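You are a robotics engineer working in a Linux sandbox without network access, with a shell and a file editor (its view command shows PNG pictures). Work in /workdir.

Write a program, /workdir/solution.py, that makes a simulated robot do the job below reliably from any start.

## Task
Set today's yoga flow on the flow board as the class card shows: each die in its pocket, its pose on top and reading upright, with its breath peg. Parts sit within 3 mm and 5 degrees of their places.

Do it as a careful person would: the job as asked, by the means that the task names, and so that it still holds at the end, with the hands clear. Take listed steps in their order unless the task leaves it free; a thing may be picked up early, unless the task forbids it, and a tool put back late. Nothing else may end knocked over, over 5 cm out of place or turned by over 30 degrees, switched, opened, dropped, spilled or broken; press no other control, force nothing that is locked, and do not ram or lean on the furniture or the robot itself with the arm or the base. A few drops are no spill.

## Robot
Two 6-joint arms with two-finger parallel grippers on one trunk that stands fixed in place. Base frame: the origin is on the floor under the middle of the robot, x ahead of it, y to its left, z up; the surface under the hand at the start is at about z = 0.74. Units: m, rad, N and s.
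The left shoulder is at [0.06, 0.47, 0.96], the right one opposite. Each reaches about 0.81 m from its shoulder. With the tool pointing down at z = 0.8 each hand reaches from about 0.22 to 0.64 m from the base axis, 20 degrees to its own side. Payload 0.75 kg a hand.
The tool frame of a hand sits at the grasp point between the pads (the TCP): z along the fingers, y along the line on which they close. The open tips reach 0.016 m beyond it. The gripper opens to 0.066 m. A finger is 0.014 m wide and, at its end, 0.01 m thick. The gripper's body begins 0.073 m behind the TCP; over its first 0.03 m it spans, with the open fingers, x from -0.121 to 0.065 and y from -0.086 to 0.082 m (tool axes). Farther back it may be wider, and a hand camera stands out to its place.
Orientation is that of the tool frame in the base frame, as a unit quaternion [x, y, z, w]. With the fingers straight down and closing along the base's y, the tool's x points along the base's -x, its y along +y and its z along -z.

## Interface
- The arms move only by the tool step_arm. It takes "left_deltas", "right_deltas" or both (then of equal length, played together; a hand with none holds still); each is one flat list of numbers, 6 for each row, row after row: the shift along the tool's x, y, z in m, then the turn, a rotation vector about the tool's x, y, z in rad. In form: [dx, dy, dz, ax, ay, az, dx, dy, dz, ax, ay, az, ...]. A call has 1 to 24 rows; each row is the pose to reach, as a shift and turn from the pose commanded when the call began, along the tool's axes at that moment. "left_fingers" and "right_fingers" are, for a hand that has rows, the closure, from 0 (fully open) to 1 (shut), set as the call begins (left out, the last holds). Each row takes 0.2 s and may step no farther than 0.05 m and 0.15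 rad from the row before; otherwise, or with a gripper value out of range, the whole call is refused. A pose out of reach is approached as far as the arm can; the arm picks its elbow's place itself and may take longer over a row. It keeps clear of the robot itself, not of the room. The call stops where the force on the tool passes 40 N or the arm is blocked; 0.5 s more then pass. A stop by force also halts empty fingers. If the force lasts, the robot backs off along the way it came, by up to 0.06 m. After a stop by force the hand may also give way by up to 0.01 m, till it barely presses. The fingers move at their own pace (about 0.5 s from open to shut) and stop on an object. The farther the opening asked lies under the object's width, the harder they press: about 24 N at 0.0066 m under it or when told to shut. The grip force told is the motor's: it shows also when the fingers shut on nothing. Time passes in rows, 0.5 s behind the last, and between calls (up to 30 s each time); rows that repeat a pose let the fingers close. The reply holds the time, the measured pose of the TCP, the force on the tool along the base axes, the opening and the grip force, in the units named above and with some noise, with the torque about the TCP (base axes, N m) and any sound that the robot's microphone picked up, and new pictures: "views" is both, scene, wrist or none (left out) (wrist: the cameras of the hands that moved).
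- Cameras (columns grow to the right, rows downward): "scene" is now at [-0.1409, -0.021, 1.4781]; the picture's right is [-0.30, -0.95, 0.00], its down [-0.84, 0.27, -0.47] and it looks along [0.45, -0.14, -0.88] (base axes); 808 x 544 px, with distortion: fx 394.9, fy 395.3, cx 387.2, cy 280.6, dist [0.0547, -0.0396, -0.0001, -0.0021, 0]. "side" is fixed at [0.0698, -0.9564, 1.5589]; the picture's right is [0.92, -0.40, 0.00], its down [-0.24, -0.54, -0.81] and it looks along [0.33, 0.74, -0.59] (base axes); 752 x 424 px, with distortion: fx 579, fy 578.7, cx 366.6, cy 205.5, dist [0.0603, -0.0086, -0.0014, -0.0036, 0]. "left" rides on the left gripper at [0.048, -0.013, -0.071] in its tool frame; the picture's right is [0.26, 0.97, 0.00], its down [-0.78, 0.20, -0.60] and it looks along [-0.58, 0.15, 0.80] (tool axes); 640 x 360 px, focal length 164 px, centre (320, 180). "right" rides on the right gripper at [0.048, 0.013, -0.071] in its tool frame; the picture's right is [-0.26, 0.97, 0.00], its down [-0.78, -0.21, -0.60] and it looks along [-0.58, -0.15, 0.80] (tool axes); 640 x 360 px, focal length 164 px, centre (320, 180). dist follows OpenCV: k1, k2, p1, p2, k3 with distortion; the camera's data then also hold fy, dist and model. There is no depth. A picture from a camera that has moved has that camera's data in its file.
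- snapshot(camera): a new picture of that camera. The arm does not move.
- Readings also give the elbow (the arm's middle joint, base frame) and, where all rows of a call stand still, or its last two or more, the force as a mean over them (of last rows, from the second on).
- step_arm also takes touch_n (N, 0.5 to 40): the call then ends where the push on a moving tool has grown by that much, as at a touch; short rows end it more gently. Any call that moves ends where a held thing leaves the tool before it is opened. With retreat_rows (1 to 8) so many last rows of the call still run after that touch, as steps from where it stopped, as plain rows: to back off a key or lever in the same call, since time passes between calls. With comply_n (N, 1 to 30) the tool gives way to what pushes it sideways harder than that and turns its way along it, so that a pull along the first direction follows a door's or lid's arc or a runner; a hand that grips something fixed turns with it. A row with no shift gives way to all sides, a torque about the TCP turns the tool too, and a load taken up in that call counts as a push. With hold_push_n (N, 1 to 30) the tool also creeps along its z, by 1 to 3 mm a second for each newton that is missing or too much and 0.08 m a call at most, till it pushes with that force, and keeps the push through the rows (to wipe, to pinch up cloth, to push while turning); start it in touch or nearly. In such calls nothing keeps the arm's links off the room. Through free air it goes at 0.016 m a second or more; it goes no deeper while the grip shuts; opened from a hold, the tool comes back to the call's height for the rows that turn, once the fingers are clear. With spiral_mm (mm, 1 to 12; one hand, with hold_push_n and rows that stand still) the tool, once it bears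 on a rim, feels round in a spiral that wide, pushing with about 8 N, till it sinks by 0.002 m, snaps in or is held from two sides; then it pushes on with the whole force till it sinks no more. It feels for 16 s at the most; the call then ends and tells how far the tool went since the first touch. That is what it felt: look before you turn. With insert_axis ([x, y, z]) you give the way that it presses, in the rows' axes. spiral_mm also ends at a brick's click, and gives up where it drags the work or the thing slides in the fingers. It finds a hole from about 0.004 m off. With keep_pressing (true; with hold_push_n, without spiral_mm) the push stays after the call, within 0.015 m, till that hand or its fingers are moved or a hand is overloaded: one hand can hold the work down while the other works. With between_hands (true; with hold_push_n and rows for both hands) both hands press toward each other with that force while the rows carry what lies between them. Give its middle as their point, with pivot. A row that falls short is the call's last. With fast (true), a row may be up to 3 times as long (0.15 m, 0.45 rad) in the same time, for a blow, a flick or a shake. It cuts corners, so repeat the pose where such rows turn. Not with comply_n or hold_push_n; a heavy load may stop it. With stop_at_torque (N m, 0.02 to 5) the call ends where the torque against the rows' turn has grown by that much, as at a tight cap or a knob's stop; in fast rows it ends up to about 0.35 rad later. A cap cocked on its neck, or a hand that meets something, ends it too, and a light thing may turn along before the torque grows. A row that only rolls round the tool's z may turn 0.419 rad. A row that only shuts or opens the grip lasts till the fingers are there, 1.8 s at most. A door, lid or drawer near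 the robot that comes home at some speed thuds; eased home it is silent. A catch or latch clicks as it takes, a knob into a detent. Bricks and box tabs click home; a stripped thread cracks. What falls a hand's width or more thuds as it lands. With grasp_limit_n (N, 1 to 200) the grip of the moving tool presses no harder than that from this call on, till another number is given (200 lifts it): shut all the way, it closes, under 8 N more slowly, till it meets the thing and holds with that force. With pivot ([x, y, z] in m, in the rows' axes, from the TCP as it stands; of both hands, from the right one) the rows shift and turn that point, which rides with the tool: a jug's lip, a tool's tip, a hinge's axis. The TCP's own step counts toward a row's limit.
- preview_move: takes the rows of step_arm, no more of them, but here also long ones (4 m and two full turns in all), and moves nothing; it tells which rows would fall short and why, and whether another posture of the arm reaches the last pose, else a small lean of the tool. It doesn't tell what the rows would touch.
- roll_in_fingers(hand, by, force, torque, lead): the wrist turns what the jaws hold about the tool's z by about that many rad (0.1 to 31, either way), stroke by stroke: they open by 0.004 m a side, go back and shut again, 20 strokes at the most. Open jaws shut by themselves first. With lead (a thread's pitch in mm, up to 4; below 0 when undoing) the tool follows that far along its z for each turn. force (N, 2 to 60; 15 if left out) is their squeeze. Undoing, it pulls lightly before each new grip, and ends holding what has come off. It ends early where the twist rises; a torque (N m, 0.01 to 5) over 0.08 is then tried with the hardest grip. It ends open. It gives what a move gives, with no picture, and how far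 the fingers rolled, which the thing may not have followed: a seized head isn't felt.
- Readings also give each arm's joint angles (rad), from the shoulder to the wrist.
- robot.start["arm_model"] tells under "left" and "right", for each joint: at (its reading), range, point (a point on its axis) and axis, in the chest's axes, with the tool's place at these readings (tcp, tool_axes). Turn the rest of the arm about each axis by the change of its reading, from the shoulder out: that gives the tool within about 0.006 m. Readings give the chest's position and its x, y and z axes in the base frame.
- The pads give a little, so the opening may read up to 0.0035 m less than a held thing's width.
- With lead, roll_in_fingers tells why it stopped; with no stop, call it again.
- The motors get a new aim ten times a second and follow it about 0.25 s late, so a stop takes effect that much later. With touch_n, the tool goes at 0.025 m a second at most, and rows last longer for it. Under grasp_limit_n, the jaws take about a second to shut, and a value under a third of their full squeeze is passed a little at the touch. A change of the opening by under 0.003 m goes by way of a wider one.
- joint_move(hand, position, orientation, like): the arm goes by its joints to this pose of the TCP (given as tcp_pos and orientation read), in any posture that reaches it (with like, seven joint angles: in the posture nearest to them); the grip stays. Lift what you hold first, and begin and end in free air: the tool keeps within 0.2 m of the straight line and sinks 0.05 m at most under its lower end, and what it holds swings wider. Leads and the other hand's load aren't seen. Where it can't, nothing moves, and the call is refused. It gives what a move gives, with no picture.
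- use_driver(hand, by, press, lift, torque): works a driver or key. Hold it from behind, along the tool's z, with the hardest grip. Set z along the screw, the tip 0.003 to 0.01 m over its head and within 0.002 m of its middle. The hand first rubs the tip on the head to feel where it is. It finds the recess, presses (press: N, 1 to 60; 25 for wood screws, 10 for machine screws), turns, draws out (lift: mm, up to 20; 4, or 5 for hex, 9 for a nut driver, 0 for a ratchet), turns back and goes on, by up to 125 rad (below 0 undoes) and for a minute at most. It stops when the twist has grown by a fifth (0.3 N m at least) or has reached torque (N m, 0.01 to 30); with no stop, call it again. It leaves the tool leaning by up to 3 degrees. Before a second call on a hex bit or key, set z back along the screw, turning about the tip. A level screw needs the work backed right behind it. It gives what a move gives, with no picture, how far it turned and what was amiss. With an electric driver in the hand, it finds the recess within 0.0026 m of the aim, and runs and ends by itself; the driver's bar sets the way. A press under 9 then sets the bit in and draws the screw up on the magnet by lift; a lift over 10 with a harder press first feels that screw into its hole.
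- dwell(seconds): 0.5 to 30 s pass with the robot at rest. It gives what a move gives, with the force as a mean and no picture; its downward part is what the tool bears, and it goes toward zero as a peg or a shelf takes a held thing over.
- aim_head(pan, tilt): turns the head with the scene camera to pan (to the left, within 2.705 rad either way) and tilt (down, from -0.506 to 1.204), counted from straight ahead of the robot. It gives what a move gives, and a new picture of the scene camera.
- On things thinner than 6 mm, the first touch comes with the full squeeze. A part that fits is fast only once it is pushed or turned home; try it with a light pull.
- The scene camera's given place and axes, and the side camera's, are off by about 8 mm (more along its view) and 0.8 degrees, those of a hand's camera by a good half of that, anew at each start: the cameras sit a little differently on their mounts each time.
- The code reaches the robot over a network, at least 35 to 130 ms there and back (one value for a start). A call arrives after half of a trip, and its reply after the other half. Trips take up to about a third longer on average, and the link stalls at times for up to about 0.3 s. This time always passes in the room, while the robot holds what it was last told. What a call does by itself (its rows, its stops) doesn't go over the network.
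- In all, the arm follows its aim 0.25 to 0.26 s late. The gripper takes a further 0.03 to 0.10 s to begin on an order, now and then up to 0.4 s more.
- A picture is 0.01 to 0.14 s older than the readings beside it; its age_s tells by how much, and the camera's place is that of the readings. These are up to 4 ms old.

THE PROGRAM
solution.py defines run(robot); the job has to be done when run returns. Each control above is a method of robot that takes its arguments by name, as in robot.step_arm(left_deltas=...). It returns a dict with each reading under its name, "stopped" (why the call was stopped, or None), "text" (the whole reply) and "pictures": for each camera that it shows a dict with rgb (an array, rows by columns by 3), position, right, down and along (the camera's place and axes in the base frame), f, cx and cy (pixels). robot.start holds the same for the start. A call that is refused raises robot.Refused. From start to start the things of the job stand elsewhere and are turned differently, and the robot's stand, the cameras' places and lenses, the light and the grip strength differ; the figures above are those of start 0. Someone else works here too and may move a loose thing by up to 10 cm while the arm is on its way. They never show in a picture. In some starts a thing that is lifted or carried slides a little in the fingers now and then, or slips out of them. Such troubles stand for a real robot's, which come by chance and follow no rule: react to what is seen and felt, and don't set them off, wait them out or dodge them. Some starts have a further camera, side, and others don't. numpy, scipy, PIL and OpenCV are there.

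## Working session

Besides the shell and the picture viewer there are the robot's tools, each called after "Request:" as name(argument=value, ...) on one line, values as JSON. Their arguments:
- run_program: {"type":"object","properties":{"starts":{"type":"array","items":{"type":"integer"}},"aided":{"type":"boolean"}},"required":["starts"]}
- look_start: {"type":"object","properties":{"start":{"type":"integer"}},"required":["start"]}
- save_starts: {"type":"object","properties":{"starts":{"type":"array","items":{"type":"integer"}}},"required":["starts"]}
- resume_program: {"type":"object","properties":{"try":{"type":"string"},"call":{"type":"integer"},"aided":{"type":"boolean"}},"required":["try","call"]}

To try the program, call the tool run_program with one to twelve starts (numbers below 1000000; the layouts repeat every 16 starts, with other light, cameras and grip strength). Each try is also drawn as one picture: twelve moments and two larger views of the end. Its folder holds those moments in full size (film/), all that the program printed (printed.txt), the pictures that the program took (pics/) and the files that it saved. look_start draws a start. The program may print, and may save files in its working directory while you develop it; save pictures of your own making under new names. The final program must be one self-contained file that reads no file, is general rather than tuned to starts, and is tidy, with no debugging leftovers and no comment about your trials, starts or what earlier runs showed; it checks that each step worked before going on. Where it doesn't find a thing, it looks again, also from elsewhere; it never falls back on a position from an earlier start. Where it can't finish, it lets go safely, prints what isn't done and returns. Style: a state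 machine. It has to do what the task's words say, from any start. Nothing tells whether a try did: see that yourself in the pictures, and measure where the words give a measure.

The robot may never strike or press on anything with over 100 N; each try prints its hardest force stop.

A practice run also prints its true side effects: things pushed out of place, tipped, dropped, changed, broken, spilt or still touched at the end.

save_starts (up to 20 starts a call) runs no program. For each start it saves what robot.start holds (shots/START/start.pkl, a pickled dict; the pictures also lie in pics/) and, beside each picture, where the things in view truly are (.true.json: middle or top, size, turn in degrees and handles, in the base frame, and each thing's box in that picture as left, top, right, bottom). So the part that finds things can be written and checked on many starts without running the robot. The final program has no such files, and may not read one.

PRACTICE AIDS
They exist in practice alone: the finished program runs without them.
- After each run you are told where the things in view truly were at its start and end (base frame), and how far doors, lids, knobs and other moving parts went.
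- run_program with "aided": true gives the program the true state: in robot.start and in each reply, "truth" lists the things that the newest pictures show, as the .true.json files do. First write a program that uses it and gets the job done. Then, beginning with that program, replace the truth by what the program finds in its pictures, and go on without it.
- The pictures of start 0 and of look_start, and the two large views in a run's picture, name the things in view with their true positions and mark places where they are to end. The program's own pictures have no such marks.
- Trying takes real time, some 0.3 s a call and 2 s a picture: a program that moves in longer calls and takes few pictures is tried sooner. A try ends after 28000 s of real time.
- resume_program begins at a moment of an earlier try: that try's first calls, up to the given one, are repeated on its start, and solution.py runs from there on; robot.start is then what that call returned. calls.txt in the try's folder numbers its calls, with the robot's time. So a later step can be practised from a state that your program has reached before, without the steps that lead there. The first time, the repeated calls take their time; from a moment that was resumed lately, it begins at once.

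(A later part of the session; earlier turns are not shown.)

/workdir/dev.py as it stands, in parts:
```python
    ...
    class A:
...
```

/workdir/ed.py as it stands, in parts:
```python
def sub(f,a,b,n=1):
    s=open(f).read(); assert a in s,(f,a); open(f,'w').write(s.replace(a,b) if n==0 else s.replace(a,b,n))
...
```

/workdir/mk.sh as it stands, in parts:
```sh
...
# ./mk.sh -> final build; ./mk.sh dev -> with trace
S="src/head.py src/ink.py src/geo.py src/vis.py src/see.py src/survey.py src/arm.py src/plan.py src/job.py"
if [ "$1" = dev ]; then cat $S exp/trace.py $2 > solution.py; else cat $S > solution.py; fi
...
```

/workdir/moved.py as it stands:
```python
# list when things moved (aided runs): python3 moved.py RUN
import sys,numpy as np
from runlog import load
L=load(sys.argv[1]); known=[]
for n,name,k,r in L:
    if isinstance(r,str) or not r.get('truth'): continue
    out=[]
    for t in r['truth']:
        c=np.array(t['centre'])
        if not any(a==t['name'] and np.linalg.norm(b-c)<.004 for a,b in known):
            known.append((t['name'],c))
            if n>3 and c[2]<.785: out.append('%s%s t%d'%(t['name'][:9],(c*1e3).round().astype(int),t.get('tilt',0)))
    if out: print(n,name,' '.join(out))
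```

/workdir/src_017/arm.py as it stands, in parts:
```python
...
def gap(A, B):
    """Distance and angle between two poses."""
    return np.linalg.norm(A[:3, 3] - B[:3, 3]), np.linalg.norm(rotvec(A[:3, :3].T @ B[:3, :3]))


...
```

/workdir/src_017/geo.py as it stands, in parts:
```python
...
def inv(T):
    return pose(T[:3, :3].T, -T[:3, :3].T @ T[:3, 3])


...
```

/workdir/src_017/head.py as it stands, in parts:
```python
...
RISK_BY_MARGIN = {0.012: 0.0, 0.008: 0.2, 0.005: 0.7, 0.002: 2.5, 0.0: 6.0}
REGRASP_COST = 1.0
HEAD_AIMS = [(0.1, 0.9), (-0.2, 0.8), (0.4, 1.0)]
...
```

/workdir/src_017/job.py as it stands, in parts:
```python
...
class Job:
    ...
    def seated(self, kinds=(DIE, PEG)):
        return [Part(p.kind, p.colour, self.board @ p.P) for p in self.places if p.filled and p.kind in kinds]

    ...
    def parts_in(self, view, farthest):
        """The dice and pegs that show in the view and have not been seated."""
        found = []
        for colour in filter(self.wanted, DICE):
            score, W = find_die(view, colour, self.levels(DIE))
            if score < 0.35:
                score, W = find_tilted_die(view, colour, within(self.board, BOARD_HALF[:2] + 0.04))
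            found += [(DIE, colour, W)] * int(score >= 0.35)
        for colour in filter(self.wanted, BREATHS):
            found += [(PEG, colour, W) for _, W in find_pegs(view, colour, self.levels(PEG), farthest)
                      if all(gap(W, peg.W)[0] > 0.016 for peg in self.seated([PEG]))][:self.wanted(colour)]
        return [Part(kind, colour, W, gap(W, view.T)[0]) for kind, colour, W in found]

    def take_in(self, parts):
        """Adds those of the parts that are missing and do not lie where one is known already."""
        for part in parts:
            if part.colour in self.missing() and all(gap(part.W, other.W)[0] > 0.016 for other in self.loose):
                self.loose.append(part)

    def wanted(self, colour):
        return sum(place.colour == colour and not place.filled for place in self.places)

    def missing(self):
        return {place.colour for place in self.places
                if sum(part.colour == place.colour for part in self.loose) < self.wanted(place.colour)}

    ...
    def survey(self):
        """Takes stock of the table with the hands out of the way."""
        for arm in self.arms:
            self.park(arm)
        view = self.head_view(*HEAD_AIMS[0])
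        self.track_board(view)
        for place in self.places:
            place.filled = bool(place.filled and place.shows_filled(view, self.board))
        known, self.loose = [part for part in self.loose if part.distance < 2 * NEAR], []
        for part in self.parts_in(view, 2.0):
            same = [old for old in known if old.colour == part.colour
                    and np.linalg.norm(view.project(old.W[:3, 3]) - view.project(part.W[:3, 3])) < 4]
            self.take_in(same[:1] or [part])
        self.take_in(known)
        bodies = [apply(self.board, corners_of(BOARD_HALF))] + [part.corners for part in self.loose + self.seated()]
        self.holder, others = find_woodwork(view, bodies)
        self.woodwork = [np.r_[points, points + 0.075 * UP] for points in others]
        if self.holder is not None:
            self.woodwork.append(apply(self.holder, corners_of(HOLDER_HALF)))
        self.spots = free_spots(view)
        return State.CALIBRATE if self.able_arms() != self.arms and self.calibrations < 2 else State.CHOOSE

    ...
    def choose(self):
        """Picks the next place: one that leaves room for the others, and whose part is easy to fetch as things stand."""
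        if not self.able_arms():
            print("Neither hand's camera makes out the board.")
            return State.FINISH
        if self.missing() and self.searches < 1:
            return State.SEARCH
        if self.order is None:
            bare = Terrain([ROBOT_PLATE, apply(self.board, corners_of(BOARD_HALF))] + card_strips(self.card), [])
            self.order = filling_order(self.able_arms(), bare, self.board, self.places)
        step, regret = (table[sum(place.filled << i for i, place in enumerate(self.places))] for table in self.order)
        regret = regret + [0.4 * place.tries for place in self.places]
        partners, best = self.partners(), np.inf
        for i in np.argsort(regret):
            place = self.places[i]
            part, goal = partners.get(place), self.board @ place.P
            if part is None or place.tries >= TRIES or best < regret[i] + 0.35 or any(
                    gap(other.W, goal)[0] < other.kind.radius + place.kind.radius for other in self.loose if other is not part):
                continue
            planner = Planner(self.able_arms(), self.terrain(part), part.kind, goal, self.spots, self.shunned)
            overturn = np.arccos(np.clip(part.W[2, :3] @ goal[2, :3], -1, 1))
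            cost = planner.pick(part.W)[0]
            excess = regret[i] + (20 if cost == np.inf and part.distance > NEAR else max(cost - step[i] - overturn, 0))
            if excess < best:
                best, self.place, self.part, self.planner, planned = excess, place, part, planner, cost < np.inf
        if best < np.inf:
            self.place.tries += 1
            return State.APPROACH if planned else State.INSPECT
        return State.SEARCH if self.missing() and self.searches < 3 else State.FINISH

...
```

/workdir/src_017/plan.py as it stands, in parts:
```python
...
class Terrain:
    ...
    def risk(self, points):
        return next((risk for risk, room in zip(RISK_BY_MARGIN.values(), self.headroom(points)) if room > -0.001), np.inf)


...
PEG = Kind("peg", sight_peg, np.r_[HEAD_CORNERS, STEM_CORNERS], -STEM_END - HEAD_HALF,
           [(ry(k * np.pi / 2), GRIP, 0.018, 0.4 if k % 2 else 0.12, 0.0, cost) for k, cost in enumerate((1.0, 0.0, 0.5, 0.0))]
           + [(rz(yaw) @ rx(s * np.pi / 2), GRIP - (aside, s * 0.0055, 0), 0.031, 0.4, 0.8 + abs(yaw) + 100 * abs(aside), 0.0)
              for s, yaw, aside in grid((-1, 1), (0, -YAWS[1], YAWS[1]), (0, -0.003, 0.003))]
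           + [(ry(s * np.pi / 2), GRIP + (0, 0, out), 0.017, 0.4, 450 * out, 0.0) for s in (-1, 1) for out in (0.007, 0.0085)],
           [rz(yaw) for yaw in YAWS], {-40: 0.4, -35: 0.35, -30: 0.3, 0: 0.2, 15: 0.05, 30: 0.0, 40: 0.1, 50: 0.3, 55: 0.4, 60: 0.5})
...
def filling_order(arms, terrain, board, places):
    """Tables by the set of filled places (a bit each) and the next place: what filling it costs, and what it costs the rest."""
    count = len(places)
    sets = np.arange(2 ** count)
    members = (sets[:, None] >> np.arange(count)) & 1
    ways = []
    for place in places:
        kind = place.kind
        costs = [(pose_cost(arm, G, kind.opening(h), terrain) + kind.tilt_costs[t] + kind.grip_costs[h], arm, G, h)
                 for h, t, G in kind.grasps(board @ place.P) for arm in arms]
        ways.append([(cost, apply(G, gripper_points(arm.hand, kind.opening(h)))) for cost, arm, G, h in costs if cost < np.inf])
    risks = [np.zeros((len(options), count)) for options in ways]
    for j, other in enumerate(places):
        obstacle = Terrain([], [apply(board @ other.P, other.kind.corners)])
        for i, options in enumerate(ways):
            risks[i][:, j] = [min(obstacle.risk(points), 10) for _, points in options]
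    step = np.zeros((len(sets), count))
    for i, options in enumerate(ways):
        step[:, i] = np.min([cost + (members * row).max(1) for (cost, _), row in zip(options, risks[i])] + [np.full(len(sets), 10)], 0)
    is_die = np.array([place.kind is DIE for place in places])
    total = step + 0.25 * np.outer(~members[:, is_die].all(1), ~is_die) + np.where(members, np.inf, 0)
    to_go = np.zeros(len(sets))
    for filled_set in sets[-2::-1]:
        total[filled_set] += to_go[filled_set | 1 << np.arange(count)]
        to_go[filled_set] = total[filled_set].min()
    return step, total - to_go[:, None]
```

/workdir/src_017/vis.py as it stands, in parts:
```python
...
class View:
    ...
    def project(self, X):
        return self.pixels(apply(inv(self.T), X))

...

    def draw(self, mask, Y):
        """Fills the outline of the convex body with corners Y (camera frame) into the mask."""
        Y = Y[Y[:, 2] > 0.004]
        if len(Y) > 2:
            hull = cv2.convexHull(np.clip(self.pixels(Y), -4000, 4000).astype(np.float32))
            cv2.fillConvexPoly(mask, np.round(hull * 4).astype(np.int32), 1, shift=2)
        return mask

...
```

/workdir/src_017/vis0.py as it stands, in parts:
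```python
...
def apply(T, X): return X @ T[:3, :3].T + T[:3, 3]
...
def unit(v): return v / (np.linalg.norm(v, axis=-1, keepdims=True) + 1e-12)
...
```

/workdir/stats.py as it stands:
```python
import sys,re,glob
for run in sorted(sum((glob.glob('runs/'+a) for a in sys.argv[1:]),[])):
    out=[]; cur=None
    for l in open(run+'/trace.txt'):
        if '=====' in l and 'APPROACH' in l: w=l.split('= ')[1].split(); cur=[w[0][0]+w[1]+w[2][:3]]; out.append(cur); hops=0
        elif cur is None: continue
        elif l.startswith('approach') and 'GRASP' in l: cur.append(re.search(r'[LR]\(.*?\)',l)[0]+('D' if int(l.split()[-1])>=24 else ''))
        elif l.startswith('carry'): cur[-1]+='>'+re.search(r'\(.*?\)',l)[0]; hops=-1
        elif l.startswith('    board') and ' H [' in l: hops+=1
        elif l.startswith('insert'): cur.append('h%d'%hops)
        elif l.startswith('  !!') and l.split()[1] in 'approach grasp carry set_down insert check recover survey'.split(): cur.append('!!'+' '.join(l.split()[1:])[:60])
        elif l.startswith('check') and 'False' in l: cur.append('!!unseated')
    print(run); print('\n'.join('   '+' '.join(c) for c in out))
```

```bash
cd /workdir && python3 - <<'E'
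from ed import *
sub('src/vis.py','''    def draw(self, mask, Y):''','''    def in_line(self, A, B):
        """Whether two poses lie on much the same line of sight."""
        a, b = apply(inv(self.T), np.array([A[:3, 3], B[:3, 3]]))
        return np.linalg.norm(np.cross(unit(a), b)) < 0.01

    def draw(self, mask, Y):''')
sub('src/job.py','''                      if all(gap(W, peg.W)[0] > 0.016 for peg in self.seated([PEG]))][:self.wanted(colour)]''',
'''                      if not any(peg.colour == colour and view.in_line(W, peg.W) for peg in self.loose + self.seated())]''')
sub('src/job.py','''        """The dice and pegs that show in the view and have not been seated."""''','''        """The dice that show in the view and have not been seated, and the pegs that are not known yet."""''')
sub('src/job.py','''            same = [old for old in known if old.colour == part.colour
                    and np.linalg.norm(view.project(old.W[:3, 3]) - view.project(part.W[:3, 3])) < 4]
            self.take_in(same[:1] or [part])''','''            self.take_in([old for old in known if old.colour == part.colour and view.in_line(old.W, part.W)][:1] or [part])''')
sub('src/job.py','''if part.colour in self.missing() and all(gap(part.W, other.W)[0] > 0.016 for other in self.loose):''','''if part.colour in self.missing() and all(gap(part.W, other.W)[0] > 0.016 for other in self.loose + self.seated()):''')
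sub('src/job.py','(20 if cost == np.inf','(3 if cost == np.inf')
sub('src/plan.py','min(obstacle.risk(points), 10)','min(obstacle.risk(points), NO_WAY)')
sub('src/plan.py','[np.full(len(sets), 10)]','[np.full(len(sets), NO_WAY)]')
sub('src/head.py','REGRASP_COST = 1.0','REGRASP_COST, NO_WAY = 1.0, 50.0')
E
python3 t68.py '018_*' 1; ./mk.sh dev
```

```text
018_start81 13:
018_start82 13:
018_start83 13:
018_start84 14:
   #4 att0
018_start85 13:
018_start86 14:
018_start92 15:
018_start94 14:
```

Request:
run_program(starts=[96,100,103,104,105,106,107,109,111,116,117,118], aided=true)

```text
start 96: the program ran to its end; ended at 707 s after 345 calls; force stops 0; side effects: none; picture: runs/019_start96/film.png
truly, at the start (base frame, m): flow board middle [0.526, 0.035, 0.753], turned -88.0 degrees; green pose die middle [0.322, -0.107, 0.76], turned -56.0 degrees; purple pose die middle [0.3, -0.007, 0.76], turned 141.0 degrees; red pose die middle [0.372, 0.05, 0.76], turned -172.0 degrees; yellow pose die middle [0.315, 0.203, 0.76], turned 59.0 degrees; teal pose die middle [0.396, 0.185, 0.76], turned -21.0 degrees; black pose die middle [0.406, -0.091, 0.76], turned -14.0 degrees; blue breath peg middle [0.282, 0.084, 0.755], turned 177.0 degrees; orange breath peg middle [0.496, -0.279, 0.755], turned 26.0 degrees; orange breath peg middle [0.425, 0.133, 0.755], turned -14.0 degrees; blue breath peg middle [0.592, -0.233, 0.755], turned 12.0 degrees; blue breath peg middle [0.42, -0.028, 0.755], turned -143.0 degrees; orange breath peg middle [0.298, -0.295, 0.755], turned 177.0 degrees; peg holder middle [0.345, -0.2, 0.75], turned -90.0 degrees
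truly, at the end (base frame, m): flow board middle [0.524, 0.034, 0.753], turned -88.0 degrees; green pose die middle [0.534, 0.204, 0.774], turned -88.0 degrees; purple pose die middle [0.537, 0.137, 0.774], turned -88.0 degrees; red pose die middle [0.539, 0.068, 0.774], turned -88.0 degrees; yellow pose die middle [0.541, 0.001, 0.774], turned -88.0 degrees; teal pose die middle [0.543, -0.067, 0.774], turned -89.0 degrees; black pose die middle [0.546, -0.135, 0.774], turned -88.0 degrees; blue breath peg middle [0.478, 0.202, 0.77], turned -9.0 degrees; orange breath peg middle [0.483, 0.066, 0.77], turned -39.0 degrees; orange breath peg middle [0.481, 0.134, 0.77], turned -105.0 degrees; blue breath peg middle [0.488, -0.07, 0.77], turned 19.0 degrees; blue breath peg middle [0.485, -0.002, 0.77], turned -161.0 degrees; orange breath peg middle [0.49, -0.138, 0.77], turned 3.0 degrees; white petal middle [0.38, 0.551, 0.784], turned -90.0 degrees; white petal middle [0.38, 0.607, 0.784], turned -90.0 degrees; white petal middle [0.38, 0.495, 0.784], turned -90.0 degrees
The flow is set.
VERDICT ok
calls 345 t 707.2 real 793 cpu 116

start 100: the program ran to its end; ended at 1223 s after 577 calls; force stops 0; side effects: none; picture: runs/019_start100/film.png
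truly, at the start (base frame, m): flow board middle [0.614, 0.211, 0.753], turned 93.0 degrees; green pose die middle [0.378, 0.05, 0.76], turned -58.0 degrees; purple pose die middle [0.36, 0.361, 0.76], turned -171.0 degrees; red pose die middle [0.434, 0.194, 0.76], turned 169.0 degrees; yellow pose die middle [0.45, 0.281, 0.76], turned 47.0 degrees; teal pose die middle [0.464, 0.359, 0.76], turned 9.0 degrees; black pose die middle [0.489, 0.038, 0.76], turned 0.0 degrees; blue breath peg middle [0.499, -0.087, 0.755], turned -171.0 degrees; orange breath peg middle [0.333, -0.121, 0.755], turned -180.0 degrees; orange breath peg middle [0.311, 0.004, 0.755], turned 76.0 degrees; blue breath peg middle [0.496, -0.131, 0.755], turned -50.0 degrees; blue breath peg middle [0.562, -0.077, 0.755], turned -72.0 degrees; orange breath peg middle [0.493, 0.205, 0.755], turned -7.0 degrees; peg holder middle [0.395, -0.05, 0.75], turned -90.0 degrees; white petal middle [0.429, 0.589, 0.784], turned -90.0 degrees; white petal middle [0.514, 0.617, 0.784], turned -90.0 degrees
truly, at the end (base frame, m): flow board middle [0.615, 0.211, 0.753], turned 93.0 degrees; green pose die middle [0.607, 0.04, 0.774], turned 93.0 degrees; purple pose die middle [0.605, 0.108, 0.774], turned 93.0 degrees; red pose die middle [0.6, 0.176, 0.774], turned 93.0 degrees; yellow pose die middle [0.597, 0.243, 0.774], turned 93.0 degrees; teal pose die middle [0.594, 0.311, 0.774], turned 93.0 degrees; black pose die middle [0.59, 0.38, 0.774], turned 93.0 degrees; blue breath peg middle [0.653, 0.247, 0.77], turned -105.0 degrees; orange breath peg middle [0.646, 0.382, 0.77], turned -87.0 degrees; orange breath peg middle [0.66, 0.111, 0.77], turned 49.0 degrees; blue breath peg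 middle [0.649, 0.314, 0.77], turned -76.0 degrees; blue breath peg middle [0.695, 0.25, 0.749], turned -76.0 degrees; orange breath peg middle [0.657, 0.179, 0.77], turned 99.0 degrees; white petal middle [0.429, 0.589, 0.784], turned -90.0 degrees; white petal middle [0.429, 0.645, 0.784], turned -90.0 degrees; white petal middle [0.429, 0.701, 0.784], turned -90.0 degrees
GRASP: the teal die does not sit in the fingers as it should
CARRY: the left arm stopped: stopped in row 14 (left hand): the held thing left the tool; the commanded pose is now the measured one
CARRY: the blue peg does not sit in the fingers as it should
Not done: hole 1
VERDICT [(1, 'blue breath peg')]
calls 577 t 1223.3 real 1226 cpu 249

start 103: the program ran to its end; ended at 720 s after 350 calls; force stops 0; side effects: none; picture: runs/019_start103/film.png
truly, at the start (base frame, m): flow board middle [0.549, 0.079, 0.753], turned -95.0 degrees; green pose die middle [0.314, 0.002, 0.76], turned -101.0 degrees; purple pose die middle [0.394, 0.262, 0.76], turned 94.0 degrees; red pose die middle [0.361, 0.128, 0.76], turned 176.0 degrees; yellow pose die middle [0.303, 0.376, 0.76], turned 49.0 degrees; teal pose die middle [0.303, 0.22, 0.76], turned -25.0 degrees; black pose die middle [0.422, 0.098, 0.76], turned 21.0 degrees; blue breath peg middle [0.438, -0.125, 0.755], turned -7.0 degrees; orange breath peg middle [0.383, -0.158, 0.749], turned -180.0 degrees; orange breath peg middle [0.415, 0.045, 0.755], turned 174.0 degrees; blue breath peg middle [0.269, -0.175, 0.755], turned 58.0 degrees; blue breath peg middle [0.308, -0.169, 0.755], turned -165.0 degrees; orange breath peg middle [0.255, -0.127, 0.755], turned -131.0 degrees; peg holder middle [0.345,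 -0.1, 0.75], turned -90.0 degrees
truly, at the end (base frame, m): flow board middle [0.549, 0.079, 0.753], turned -95.0 degrees; green pose die middle [0.581, 0.246, 0.774], turned -95.0 degrees; purple pose die middle [0.574, 0.179, 0.774], turned -95.0 degrees; red pose die middle [0.568, 0.111, 0.774], turned -95.0 degrees; yellow pose die middle [0.561, 0.044, 0.774], turned -95.0 degrees; teal pose die middle [0.555, -0.024, 0.774], turned -96.0 degrees; black pose die middle [0.549, -0.091, 0.774], turned -96.0 degrees; blue breath peg middle [0.506, 0.049, 0.77], turned 53.0 degrees; orange breath peg middle [0.493, -0.087, 0.77], turned -160.0 degrees; orange breath peg middle [0.519, 0.184, 0.77], turned -104.0 degrees; blue breath peg middle [0.525, 0.252, 0.77], turned 154.0 degrees; blue breath peg middle [0.5, -0.019, 0.77], turned 61.0 degrees; orange breath peg middle [0.512, 0.117, 0.77], turned -53.0 degrees; white petal middle [0.38, 0.539, 0.784], turned -90.0 degrees; white petal middle [0.38, 0.595, 0.784], turned -90.0 degrees; white petal middle [0.38, 0.651, 0.784], turned -90.0 degrees
The flow is set.
VERDICT ok
calls 350 t 720.4 real 780 cpu 108

start 104: the program ran to its end; ended at 769 s after 372 calls; force stops 0; side effects: none; picture: runs/019_start104/film.png
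truly, at the start (base frame, m): flow board middle [0.567, 0.135, 0.753], turned -95.0 degrees; green pose die middle [0.316, -0.001, 0.76], turned -101.0 degrees; purple pose die middle [0.421, 0.354, 0.76], turned -40.0 degrees; red pose die middle [0.389, 0.105, 0.76], turned 178.0 degrees; yellow pose die middle [0.393, 0.253, 0.76], turned 57.0 degrees; teal pose die middle [0.321, 0.199, 0.76], turned -41.0 degrees; black pose die middle [0.397, 0.037, 0.76], turned 36.0 degrees; blue breath peg middle [0.363, -0.197, 0.755], turned 150.0 degrees; orange breath peg middle [0.314, -0.175, 0.755], turned -3.0 degrees; orange breath peg middle [0.265, 0.021, 0.755], turned -164.0 degrees; blue breath peg middle [0.296, 0.097, 0.755], turned 151.0 degrees; blue breath peg middle [0.337, 0.069, 0.755], turned 38.0 degrees; orange breath peg middle [0.455, -0.099, 0.755], turned -30.0 degrees; peg holder middle [0.345, -0.1, 0.75], turned -90.0 degrees; white petal middle [0.38, 0.539, 0.784], turned -90.0 degrees; white petal middle [0.465, 0.567, 0.784], turned -90.0 degrees
truly, at the end (base frame, m): flow board middle [0.567, 0.135, 0.753], turned -95.0 degrees; green pose die middle [0.599, 0.303, 0.774], turned -95.0 degrees; purple pose die middle [0.592, 0.236, 0.774], turned -95.0 degrees; red pose die middle [0.586, 0.168, 0.774], turned -95.0 degrees; yellow pose die middle [0.58, 0.1, 0.774], turned -95.0 degrees; teal pose die middle [0.574, 0.032, 0.774], turned -95.0 degrees; black pose die middle [0.567, -0.036, 0.774], turned -96.0 degrees; blue breath peg middle [0.518, 0.037, 0.77], turned 86.0 degrees; orange breath peg middle [0.512, -0.03, 0.77], turned -122.0 degrees; orange breath peg middle [0.537, 0.24, 0.77], turned 18.0 degrees; blue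 breath peg middle [0.543, 0.308, 0.77], turned 141.0 degrees; blue breath peg middle [0.524, 0.105, 0.77], turned 1.0 degrees; orange breath peg middle [0.531, 0.173, 0.77], turned 33.0 degrees; white petal middle [0.38, 0.539, 0.784], turned -90.0 degrees; white petal middle [0.38, 0.595, 0.784], turned -90.0 degrees; white petal middle [0.38, 0.651, 0.784], turned -90.0 degrees
APPROACH: the blue peg is not where it was
The flow is set.
VERDICT ok
calls 372 t 768.8 real 812 cpu 119

start 105: the program ran to its end; ended at 896 s after 451 calls; force stops 0; side effects: none; picture: runs/019_start105/film.png
truly, at the start (base frame, m): flow board middle [0.575, 0.169, 0.753], turned -96.0 degrees; green pose die middle [0.34, 0.07, 0.76], turned -84.0 degrees; purple pose die middle [0.322, 0.429, 0.76], turned -71.0 degrees; red pose die middle [0.421, 0.17, 0.76], turned -157.0 degrees; yellow pose die middle [0.328, 0.166, 0.76], turned -47.0 degrees; teal pose die middle [0.339, 0.298, 0.76], turned 22.0 degrees; black pose die middle [0.417, 0.064, 0.76], turned -20.0 degrees; blue breath peg middle [0.298, -0.092, 0.755], turned 97.0 degrees; orange breath peg middle [0.354, 0.02, 0.755], turned 134.0 degrees; orange breath peg middle [0.482, -0.128, 0.755], turned -139.0 degrees; blue breath peg middle [0.384, -0.148, 0.755], turned -159.0 degrees; blue breath peg middle [0.367, -0.125, 0.749], turned 0.0 degrees; orange breath peg middle [0.297, 0.017, 0.755], turned -29.0 degrees; peg holder middle [0.395, -0.05, 0.75], turned -90.0 degrees
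truly, at the end (base frame, m): flow board middle [0.575, 0.17, 0.753], turned -96.0 degrees; green pose die middle [0.608, 0.337, 0.774], turned -95.0 degrees; purple pose die middle [0.602, 0.27, 0.774], turned -96.0 degrees; red pose die middle [0.595, 0.202, 0.774], turned -96.0 degrees; yellow pose die middle [0.587, 0.134, 0.774], turned -96.0 degrees; teal pose die middle [0.581, 0.067, 0.774], turned -96.0 degrees; black pose die middle [0.574, -0.001, 0.774], turned -95.0 degrees; blue breath peg middle [0.553, 0.343, 0.77], turned -138.0 degrees; orange breath peg middle [0.539, 0.207, 0.77], turned 153.0 degrees; orange breath peg middle [0.518, 0.004, 0.77], turned -173.0 degrees; blue breath peg middle [0.525, 0.072, 0.77], turned -88.0 degrees; blue breath peg middle [0.532, 0.14, 0.77], turned -176.0 degrees; orange breath peg middle [0.545, 0.275, 0.77], turned 19.0 degrees; white petal middle [0.43, 0.589, 0.784], turned -90.0 degrees; white petal middle [0.43, 0.645, 0.784], turned -90.0 degrees; white petal middle [0.43, 0.701, 0.784], turned -90.0 degrees
GRASP: the red die does not sit in the fingers as it should
CARRY: the left arm stopped: stopped in row 13 (left hand): the held thing left the tool; the commanded pose is now the measured one
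The flow is set.
VERDICT ok
calls 451 t 896.3 real 974 cpu 149

start 106: the program ran to its end; ended at 735 s after 362 calls; force stops 0; side effects: none; picture: runs/019_start106/film.png
truly, at the start (base frame, m): flow board middle [0.586, 0.095, 0.753], turned -95.0 degrees; green pose die middle [0.369, -0.015, 0.76], turned -95.0 degrees; purple pose die middle [0.32, 0.076, 0.76], turned 11.0 degrees; red pose die middle [0.397, 0.062, 0.76], turned -148.0 degrees; yellow pose die middle [0.391, 0.295, 0.76], turned -74.0 degrees; teal pose die middle [0.333, 0.187, 0.76], turned -29.0 degrees; black pose die middle [0.433, -0.013, 0.76], turned -25.0 degrees; blue breath peg middle [0.465, -0.236, 0.755], turned 170.0 degrees; orange breath peg middle [0.434, 0.154, 0.755], turned -21.0 degrees; orange breath peg middle [0.356, -0.19, 0.749], turned -180.0 degrees; blue breath peg middle [0.451, 0.053, 0.755], turned -167.0 degrees; blue breath peg middle [0.316, -0.067, 0.755], turned 16.0 degrees; orange breath peg middle [0.381, 0.133, 0.755], turned 19.0 degrees; peg holder middle [0.409, -0.119, 0.75], turned -90.0 degrees; white petal middle [0.43, 0.489, 0.784], turned -90.0 degrees; white petal middle [0.43, 0.545, 0.784], turned -90.0 degrees
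truly, at the end (base frame, m): flow board middle [0.585, 0.095, 0.753], turned -95.0 degrees; green pose die middle [0.616, 0.263, 0.774], turned -95.0 degrees; purple pose die middle [0.61, 0.196, 0.774], turned -95.0 degrees; red pose die middle [0.604, 0.128, 0.774], turned -95.0 degrees; yellow pose die middle [0.598, 0.06, 0.774], turned -95.0 degrees; teal pose die middle [0.592, -0.008, 0.774], turned -95.0 degrees; black pose die middle [0.586, -0.076, 0.774], turned -95.0 degrees; blue breath peg middle [0.536, -0.003, 0.77], turned 91.0 degrees; orange breath peg middle [0.554, 0.2, 0.77], turned 112.0 degrees; orange breath peg middle [0.53, -0.071, 0.77], turned 25.0 degrees; blue breath peg middle [0.56, 0.268, 0.77], turned -52.0 degrees; blue breath peg middle [0.543, 0.065, 0.77], turned 101.0 degrees; orange breath peg middle [0.548, 0.133, 0.77], turned 152.0 degrees; white petal middle [0.43, 0.545, 0.784], turned -90.0 degrees; white petal middle [0.43, 0.489, 0.784], turned -90.0 degrees; white petal middle [0.43, 0.601, 0.784], turned -90.0 degrees
APPROACH: the red die is not where it was
The flow is set.
VERDICT ok
calls 362 t 735.4 real 818 cpu 123

start 107: the program ran to its end; ended at 895 s after 444 calls; force stops 0; side effects: none; picture: runs/019_start107/film.png
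truly, at the start (base frame, m): flow board middle [0.582, 0.132, 0.753], turned -95.0 degrees; green pose die middle [0.381, 0.095, 0.76], turned -73.0 degrees; purple pose die middle [0.457, 0.321, 0.76], turned 178.0 degrees; red pose die middle [0.398, 0.175, 0.76], turned -170.0 degrees; yellow pose die middle [0.355, 0.356, 0.76], turned 144.0 degrees; teal pose die middle [0.403, 0.25, 0.76], turned -36.0 degrees; black pose die middle [0.463, 0.076, 0.76], turned 3.0 degrees; blue breath peg middle [0.399, 0.023, 0.755], turned 82.0 degrees; orange breath peg middle [0.338, 0.297, 0.755], turned -100.0 degrees; orange breath peg middle [0.343, 0.021, 0.755], turned 116.0 degrees; blue breath peg middle [0.543, -0.125, 0.755], turned -10.0 degrees; blue breath peg middle [0.451, 0.025, 0.755], turned 171.0 degrees; orange breath peg middle [0.322, 0.123, 0.755], turned -157.0 degrees; peg holder middle [0.395, -0.05, 0.75], turned -90.0 degrees; white petal middle [0.43, 0.589, 0.784], turned -90.0 degrees; white petal middle [0.515, 0.617, 0.784], turned -90.0 degrees
truly, at the end (base frame, m): flow board middle [0.58, 0.132, 0.753], turned -95.0 degrees; green pose die middle [0.612, 0.3, 0.774], turned -95.0 degrees; purple pose die middle [0.605, 0.233, 0.774], turned -95.0 degrees; red pose die middle [0.599, 0.165, 0.774], turned -95.0 degrees; yellow pose die middle [0.593, 0.097, 0.774], turned -95.0 degrees; teal pose die middle [0.586, 0.03, 0.774], turned -95.0 degrees; black pose die middle [0.58, -0.038, 0.774], turned -96.0 degrees; blue breath peg middle [0.556, 0.306, 0.77], turned 113.0 degrees; orange breath peg middle [0.543, 0.17, 0.77], turned 110.0 degrees; orange breath peg middle [0.525, -0.033, 0.77], turned 136.0 degrees; blue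 breath peg middle [0.531, 0.034, 0.77], turned 41.0 degrees; blue breath peg middle [0.537, 0.102, 0.77], turned -137.0 degrees; orange breath peg middle [0.55, 0.237, 0.77], turned 9.0 degrees; white petal middle [0.43, 0.589, 0.784], turned -90.0 degrees; white petal middle [0.43, 0.645, 0.784], turned -90.0 degrees; white petal middle [0.43, 0.701, 0.784], turned -90.0 degrees
CARRY: the left arm stopped: stopped in row 8 (left hand): the held thing left the tool; the commanded pose is now the measured one
APPROACH: the yellow die is not where it was
INSERT: the orange peg does not go into hole 3
The flow is set.
VERDICT ok
calls 444 t 894.9 real 977 cpu 152

start 109: the program ran to its end; ended at 710 s after 360 calls; force stops 0; side effects: none; picture: runs/019_start109/film.png
truly, at the start (base frame, m): flow board middle [0.587, 0.199, 0.753], turned -80.0 degrees; green pose die middle [0.333, 0.191, 0.76], turned -88.0 degrees; purple pose die middle [0.369, 0.364, 0.76], turned -45.0 degrees; red pose die middle [0.423, 0.205, 0.76], turned -145.0 degrees; yellow pose die middle [0.428, 0.284, 0.76], turned -62.0 degrees; teal pose die middle [0.322, 0.266, 0.76], turned -9.0 degrees; black pose die middle [0.44, 0.108, 0.76], turned -7.0 degrees; blue breath peg middle [0.44, 0.033, 0.755], turned 92.0 degrees; orange breath peg middle [0.516, -0.052, 0.755], turned 178.0 degrees; orange breath peg middle [0.307, 0.104, 0.755], turned 94.0 degrees; blue breath peg middle [0.371, 0.046, 0.755], turned -30.0 degrees; blue breath peg middle [0.638, -0.059, 0.755], turned 105.0 degrees; orange breath peg middle [0.384, -0.128, 0.755], turned -131.0 degrees; peg holder middle [0.395, -0.05, 0.75], turned -90.0 degrees; white petal middle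 [0.43, 0.589, 0.784], turned -90.0 degrees
truly, at the end (base frame, m): flow board middle [0.586, 0.199, 0.753], turned -80.0 degrees; green pose die middle [0.573, 0.369, 0.774], turned -80.0 degrees; purple pose die middle [0.584, 0.303, 0.774], turned -80.0 degrees; red pose die middle [0.595, 0.236, 0.774], turned -80.0 degrees; yellow pose die middle [0.607, 0.168, 0.774], turned -79.0 degrees; teal pose die middle [0.62, 0.101, 0.774], turned -80.0 degrees; black pose die middle [0.631, 0.034, 0.774], turned -80.0 degrees; blue breath peg middle [0.553, 0.159, 0.77], turned 172.0 degrees; orange breath peg middle [0.576, 0.025, 0.77], turned -177.0 degrees; orange breath peg middle [0.529, 0.293, 0.77], turned -58.0 degrees; blue breath peg middle [0.517, 0.36, 0.77], turned 38.0 degrees; blue breath peg middle [0.564, 0.092, 0.77], turned 163.0 degrees; orange breath peg middle [0.54, 0.226, 0.77], turned -52.0 degrees; white petal middle [0.43, 0.589, 0.784], turned -90.0 degrees; white petal middle [0.43, 0.645, 0.784], turned -90.0 degrees; white petal middle [0.43, 0.701, 0.784], turned -90.0 degrees
The flow is set.
VERDICT ok
calls 360 t 710.1 real 816 cpu 114

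start 111: the program ran to its end; ended at 748 s after 370 calls; force stops 0; side effects: none; picture: runs/019_start111/film.png
truly, at the start (base frame, m): flow board middle [0.59, 0.123, 0.753], turned -92.0 degrees; green pose die middle [0.348, 0.11, 0.76], turned -69.0 degrees; purple pose die middle [0.514, 0.383, 0.76], turned -172.0 degrees; red pose die middle [0.458, 0.218, 0.76], turned -164.0 degrees; yellow pose die middle [0.466, 0.321, 0.76], turned -164.0 degrees; teal pose die middle [0.34, 0.291, 0.76], turned -33.0 degrees; black pose die middle [0.445, 0.079, 0.76], turned 7.0 degrees; blue breath peg middle [0.305, 0.046, 0.755], turned -121.0 degrees; orange breath peg middle [0.407, -0.15, 0.755], turned -37.0 degrees; orange breath peg middle [0.403, 0.163, 0.755], turned 157.0 degrees; blue breath peg middle [0.316, -0.084, 0.755], turned -68.0 degrees; blue breath peg middle [0.344, -0.138, 0.755], turned -135.0 degrees; orange breath peg middle [0.468, -0.127, 0.755], turned 94.0 degrees; peg holder middle [0.395, -0.05, 0.75], turned -90.0 degrees
truly, at the end (base frame, m): flow board middle [0.59, 0.123, 0.753], turned -92.0 degrees; green pose die middle [0.612, 0.293, 0.774], turned -92.0 degrees; purple pose die middle [0.61, 0.224, 0.774], turned -92.0 degrees; red pose die middle [0.607, 0.157, 0.774], turned -92.0 degrees; yellow pose die middle [0.605, 0.089, 0.774], turned -92.0 degrees; teal pose die middle [0.603, 0.02, 0.774], turned -92.0 degrees; black pose die middle [0.601, -0.047, 0.774], turned -93.0 degrees; blue breath peg middle [0.549, 0.091, 0.77], turned -39.0 degrees; orange breath peg middle [0.552, 0.159, 0.77], turned 73.0 degrees; orange breath peg middle [0.554, 0.227, 0.77], turned -42.0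 degrees; blue breath peg middle [0.556, 0.295, 0.77], turned -21.0 degrees; blue breath peg middle [0.547, 0.023, 0.77], turned -114.0 degrees; orange breath peg middle [0.544, -0.045, 0.77], turned 146.0 degrees; white petal middle [0.429, 0.589, 0.784], turned -90.0 degrees; white petal middle [0.429, 0.645, 0.784], turned -90.0 degrees; white petal middle [0.429, 0.701, 0.784], turned -90.0 degrees
CARRY: the left arm stopped: stopped in row 11 (left hand): the held thing left the tool; the commanded pose is now the measured one
The flow is set.
VERDICT ok
calls 370 t 748.0 real 791 cpu 111

start 116: the program ran to its end; ended at 1292 s after 652 calls; force stops 0; side effects: none; picture: runs/019_start116/film.png
truly, at the start (base frame, m): flow board middle [0.614, 0.211, 0.753], turned 93.0 degrees; green pose die middle [0.378, 0.05, 0.76], turned -58.0 degrees; purple pose die middle [0.361, 0.361, 0.76], turned -171.0 degrees; red pose die middle [0.434, 0.194, 0.76], turned 169.0 degrees; yellow pose die middle [0.45, 0.281, 0.76], turned 47.0 degrees; teal pose die middle [0.465, 0.358, 0.76], turned 9.0 degrees; black pose die middle [0.489, 0.037, 0.76], turned 0.0 degrees; blue breath peg middle [0.499, -0.087, 0.755], turned -171.0 degrees; orange breath peg middle [0.332, -0.121, 0.755], turned -180.0 degrees; orange breath peg middle [0.311, 0.004, 0.755], turned 76.0 degrees; blue breath peg middle [0.496, -0.131, 0.755], turned -50.0 degrees; blue breath peg middle [0.562, -0.077, 0.755], turned -72.0 degrees; orange breath peg middle [0.494, 0.205, 0.755], turned -7.0 degrees; peg holder middle [0.395, -0.05, 0.75], turned -90.0 degrees; white petal middle [0.43, 0.589, 0.784], turned -90.0 degrees; white petal middle [0.515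, 0.617, 0.784], turned -90.0 degrees
truly, at the end (base frame, m): flow board middle [0.614, 0.211, 0.753], turned 93.0 degrees; green pose die middle [0.606, 0.04, 0.774], turned 93.0 degrees; purple pose die middle [0.603, 0.108, 0.774], turned 92.0 degrees; red pose die middle [0.6, 0.176, 0.774], turned 93.0 degrees; yellow pose die middle [0.597, 0.244, 0.774], turned 93.0 degrees; teal pose die middle [0.593, 0.312, 0.774], turned 93.0 degrees; black pose die middle [0.589, 0.38, 0.774], turned 93.0 degrees; blue breath peg middle [0.653, 0.247, 0.77], turned 153.0 degrees; orange breath peg middle [0.656, 0.179, 0.77], turned -148.0 degrees; orange breath peg middle [0.659, 0.111, 0.77], turned 46.0 degrees; blue breath peg middle [0.663, 0.043, 0.77], turned -52.0 degrees; blue breath peg middle [0.649, 0.315, 0.77], turned -6.0 degrees; orange breath peg middle [0.646, 0.383, 0.77], turned 135.0 degrees; white petal middle [0.43, 0.589, 0.784], turned -90.0 degrees; white petal middle [0.43, 0.645, 0.784], turned -90.0 degrees; white petal middle [0.43, 0.701, 0.784], turned -90.0 degrees
GRASP: the left arm stopped: stopped in row 4 (left hand): the held thing left the tool; the commanded pose is now the measured one
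GRASP: the left arm stopped: stopped in row 4 (left hand): the held thing left the tool; the commanded pose is now the measured one
CARRY: the left arm stopped: stopped in row 3 (left hand): the held thing left the tool; the commanded pose is now the measured one
APPROACH: the blue peg is not where it was
The flow is set.
VERDICT ok
calls 652 t 1292.3 real 1315 cpu 254

start 117: the program ran to its end; ended at 829 s after 403 calls; force stops 0; side effects: none; picture: runs/019_start117/film.png
truly, at the start (base frame, m): flow board middle [0.538, -0.067, 0.753], turned 98.0 degrees; green pose die middle [0.326, -0.091, 0.76], turned -85.0 degrees; purple pose die middle [0.472, 0.225, 0.76], turned -72.0 degrees; red pose die middle [0.377, 0.091, 0.76], turned 166.0 degrees; yellow pose die middle [0.397, 0.183, 0.76], turned 67.0 degrees; teal pose die middle [0.284, 0.156, 0.76], turned 14.0 degrees; black pose die middle [0.37, -0.028, 0.76], turned 0.0 degrees; blue breath peg middle [0.295, 0.087, 0.755], turned 11.0 degrees; orange breath peg middle [0.34, -0.295, 0.755], turned 1.0 degrees; orange breath peg middle [0.41, -0.107, 0.755], turned -45.0 degrees; blue breath peg middle [0.264, -0.088, 0.755], turned 17.0 degrees; blue breath peg middle [0.302, -0.279, 0.755], turned 41.0 degrees; orange breath peg middle [0.301, -0.042, 0.755], turned -174.0 degrees; peg holder middle [0.345, -0.2, 0.75], turned -90.0 degrees
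truly, at the end (base frame, m): flow board middle [0.537, -0.068, 0.753], turned 98.0 degrees; green pose die middle [0.545, -0.238, 0.774], turned 98.0 degrees; purple pose die middle [0.536, -0.171, 0.774], turned 99.0 degrees; red pose die middle [0.526, -0.104, 0.774], turned 98.0 degrees; yellow pose die middle [0.516, -0.036, 0.774], turned 98.0 degrees; teal pose die middle [0.506, 0.031, 0.774], turned 98.0 degrees; black pose die middle [0.496, 0.098, 0.774], turned 98.0 degrees; blue breath peg middle [0.562, 0.039, 0.77], turned -99.0 degrees; orange breath peg middle [0.581, -0.095, 0.77], turned -112.0 degrees; orange breath peg middle [0.591, -0.163, 0.77], turned -106.0 degrees; blue breath peg middle [0.6, -0.23, 0.77], turned -131.0 degrees; blue breath peg middle [0.572, -0.028, 0.77], turned -79.0 degrees; orange breath peg middle [0.552, 0.106, 0.77], turned -97.0 degrees; white petal middle [0.38, 0.551, 0.784], turned -90.0 degrees; white petal middle [0.38, 0.495, 0.784], turned -90.0 degrees; white petal middle [0.38, 0.607, 0.784], turned -90.0 degrees
The flow is set.
VERDICT ok
calls 403 t 828.9 real 879 cpu 125

start 118: the program ran to its end; ended at 760 s after 364 calls; force stops 0; side effects: none; picture: runs/019_start118/film.png
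truly, at the start (base frame, m): flow board middle [0.529, 0.206, 0.753], turned -86.0 degrees; green pose die middle [0.34, 0.009, 0.76], turned -89.0 degrees; purple pose die middle [0.365, 0.369, 0.76], turned 170.0 degrees; red pose die middle [0.402, 0.112, 0.76], turned -167.0 degrees; yellow pose die middle [0.279, 0.304, 0.76], turned -161.0 degrees; teal pose die middle [0.287, 0.184, 0.76], turned -7.0 degrees; black pose die middle [0.4, 0.049, 0.76], turned 7.0 degrees; blue breath peg middle [0.342, 0.06, 0.755], turned 151.0 degrees; orange breath peg middle [0.302, 0.125, 0.755], turned 41.0 degrees; orange breath peg middle [0.394, -0.159, 0.749], turned -35.0 degrees; blue breath peg middle [0.372, 0.168, 0.755], turned -177.0 degrees; blue breath peg middle [0.289, 0.032, 0.755], turned -168.0 degrees; orange breath peg middle [0.445, -0.045, 0.755], turned -116.0 degrees; peg holder middle [0.459, -0.134, 0.75], turned -124.0 degrees; white petal middle [0.38, 0.539, 0.784], turned -90.0 degrees; white petal middle [0.465, 0.567, 0.784], turned -90.0 degrees
truly, at the end (base frame, m): flow board middle [0.53, 0.206, 0.753], turned -86.0 degrees; green pose die middle [0.535, 0.376, 0.774], turned -86.0 degrees; purple pose die middle [0.539, 0.309, 0.774], turned -86.0 degrees; red pose die middle [0.543, 0.241, 0.774], turned -87.0 degrees; yellow pose die middle [0.548, 0.173, 0.774], turned -86.0 degrees; teal pose die middle [0.552, 0.106, 0.774], turned -86.0 degrees; black pose die middle [0.556, 0.037, 0.774], turned -86.0 degrees; blue breath peg middle [0.492, 0.17, 0.77], turned -64.0 degrees; orange breath peg middle [0.483, 0.306, 0.77], turned -117.0 degrees; orange breath peg middle [0.5, 0.034, 0.77], turned 169.0 degrees; blue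 breath peg middle [0.496, 0.102, 0.77], turned -34.0 degrees; blue breath peg middle [0.479, 0.373, 0.77], turned 21.0 degrees; orange breath peg middle [0.488, 0.237, 0.77], turned -22.0 degrees; white petal middle [0.38, 0.539, 0.784], turned -90.0 degrees; white petal middle [0.38, 0.595, 0.784], turned -90.0 degrees; white petal middle [0.38, 0.651, 0.784], turned -90.0 degrees
The flow is set.
VERDICT ok
calls 364 t 760.3 real 863 cpu 129
```

```bash
cd /workdir && python3 stats.py 019_start100 019_start116 019_start107 019_start105 | cut -c1-330; python3 moved.py runs/019_start100 | grep blue | tail -22
```

```text
runs/019_start100
   h3ora L(-133,30)>(-27,29) h1
   p5tea L(-81,-15)>(74,55) L(-15,0) !!grasp #67 the teal die does not sit in the fingers as it sho
   h4blu L(-44,40)>(17,40) h1
   h2ora L(14,40)>(-12,39) h1
   h6ora L(-74,30)>(17,29) h1
   p4yel L(-43,0)>(2,1) h1
   p3red L(77,45)>(-75,-30) L(-75,30)>(-87,33) h1
   p6bla L(4,15) !!carry #202 the left arm stopped: stopped in row 14 (left han
   p5tea L(-45,0)>(-87,-1) h1
   p6bla L(34,0)>(0,1) L(89,55)>(92,-37) h1
   h5blu R(53,30)>(30,30) L(-14,15) !!carry #286 the blue peg does not sit in the fingers as it sh
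   h5blu R(75,30)>(29,30) L(-13,15)>(1,16) h1
   p1gre L(31,55)>(14,-35) L(-164,55)>(2,57) h2
   p2pur L(98,30)>(1,31) h1
runs/019_start105
   p1gre L(5,30)>(15,-30) L(-74,-30)>(89,45) L(89,45)>(-59,-30) L(29,15)>(-5,15) h1
   p4yel L(42,30)>(-6,31) h1
   p3red L(-67,-30) !!grasp #116 the red die does not sit in the fingers as it sho
   p2pur L(-70,0) !!carry #131 the left arm stopped: stopped in row 13 (left han
   h1blu L(-100,30)>(24,29) h1
   p3red L(-36,-15)>(89,55) L(90,30)>(-95,30) h1
   h3ora L(-7,30)>(8,28) h1
   h4blu R(164,0)>(-15,15) L(-92,30)>(-149,30) L(-150,50)>(174,-39) h1
   p2pur L(-78,15)>(-95,15) h1
   h2ora L(-69,15)>(-20,14) h1
   h6ora R(75,30)>(38,29) h2
   p6bla L(-109,15)>(-60,15) L(-149,55)>(-45,-36) L(43,55)>(-5,55) h1
   p5tea L(-67,-30)>(-119,45) L(-30,15)>(-60,15) L(29,30)>(-6,30) h1
   h5blu L(-75,40)>(-5,40) h1
runs/019_start107
   p1gre R(-162,-30)>(120,45) L(-62,15)>(-4,14) h1
   p3red L(-79,-15)>(-90,45) L(0,-30) !!carry #77 the left arm stopped: stopped in row 8 (left hand)
   p5tea L(54,55)>(14,-34) L(15,45)>(-4,50) h1
   p4yel !!approach #120 the yellow die is not where it was
   h3ora L(-144,30)>(-64,29) !!insert #165 the orange peg does not go into hole 3
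   h4blu L(-85,15)>(-34,15) h1
   h6ora R(22,30)>(40,29) h1
   h5blu R(-25,40)>(25,41) h1
   h1blu L(-4,30)>(25,30) h1
   p2pur L(177,15)>(-94,15) h1
   h2ora L(-155,30)>(10,30) h1
   p6bla L(-88,15)>(-60,15) L(-149,55)>(30,-36) R(119,45)>(-4,46) h1
   p3red L(-29,15)>(-4,15) h1
   h3ora L(70,30)>(29,31) L(-150,50)>(-125,-38) h1
   p4yel L(-30,0)>(-45,0) L(-134,30)>(-5,31) h1
runs/019_start116
   h3ora L(-60,30)>(-27,27) h1
   p5tea L(-82,-15)>(75,55) L(-16,0)>(-87,-2) h1
   h2ora L(14,40)>(-12,39) h1
   p4yel L(-133,15)>(-87,15) h1
   h6ora L(-124,30)>(17,28) h2
   p3red L(77,45)>(-105,-30) L(-105,30) !!grasp #169 the left arm stopped: stopped in row 4 (left hand
   p6bla L(4,15)>(-74,15) L(-75,-30) !!grasp #193 the left arm stopped: stopped in row 4 (left hand
   p6bla L(110,30)>(0,-30) L(0,-30) !!carry #219 the left arm stopped: stopped in row 3 (left hand
   p3red L(71,-15)>(92,-15) h1
   p6bla L(-71,15)>(-60,15) L(-150,45)>(-89,-30) L(-1,15)>(-87,15) h1
   h5blu R(89,40)>(60,38) L(-94,15)>(1,15) h1
   h4blu L(-46,40)>(-120,40) L(-36,15)>(1,13) h1
   h1blu !!approach #363 the blue peg is not where it was
   h1blu R(5,50)>(-119,-38) L(-165,50)>(89,49) L(89,50)>(-43,51) h1
   p1gre L(31,55)>(14,-34) L(-75,0)>(-74,0) L(-164,55)>(90,45) L(88,55)>(90,45) L(89,55)>(90,45) L(90,55)>(90,45) L(88,55)>(90,45) L(89,55)>(90,45) L(89,55)>(90,45) L(90,55)>(90,45) L(90,55)>(90,45) L(90,55)>(90,45) L(89,55)>(90,45) L(89,55)>(90,45) L(90,55)>(90,45) L(46,45)D>(-43,46) h1
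   p2pur L(98,30)>(1,31) h1
87 step_arm blue brea[654 246 780] t0
88 step_arm blue brea[653 247 774] t1
91 step_arm blue brea[653 247 770] t0
271 step_arm blue brea[321  95 755] t0
286 snapshot blue brea[651 317 782] t1
287 step_arm blue brea[695 250 749] t90
348 step_arm blue brea[649 315 776] t0
349 step_arm blue brea[649 315 772] t0
```

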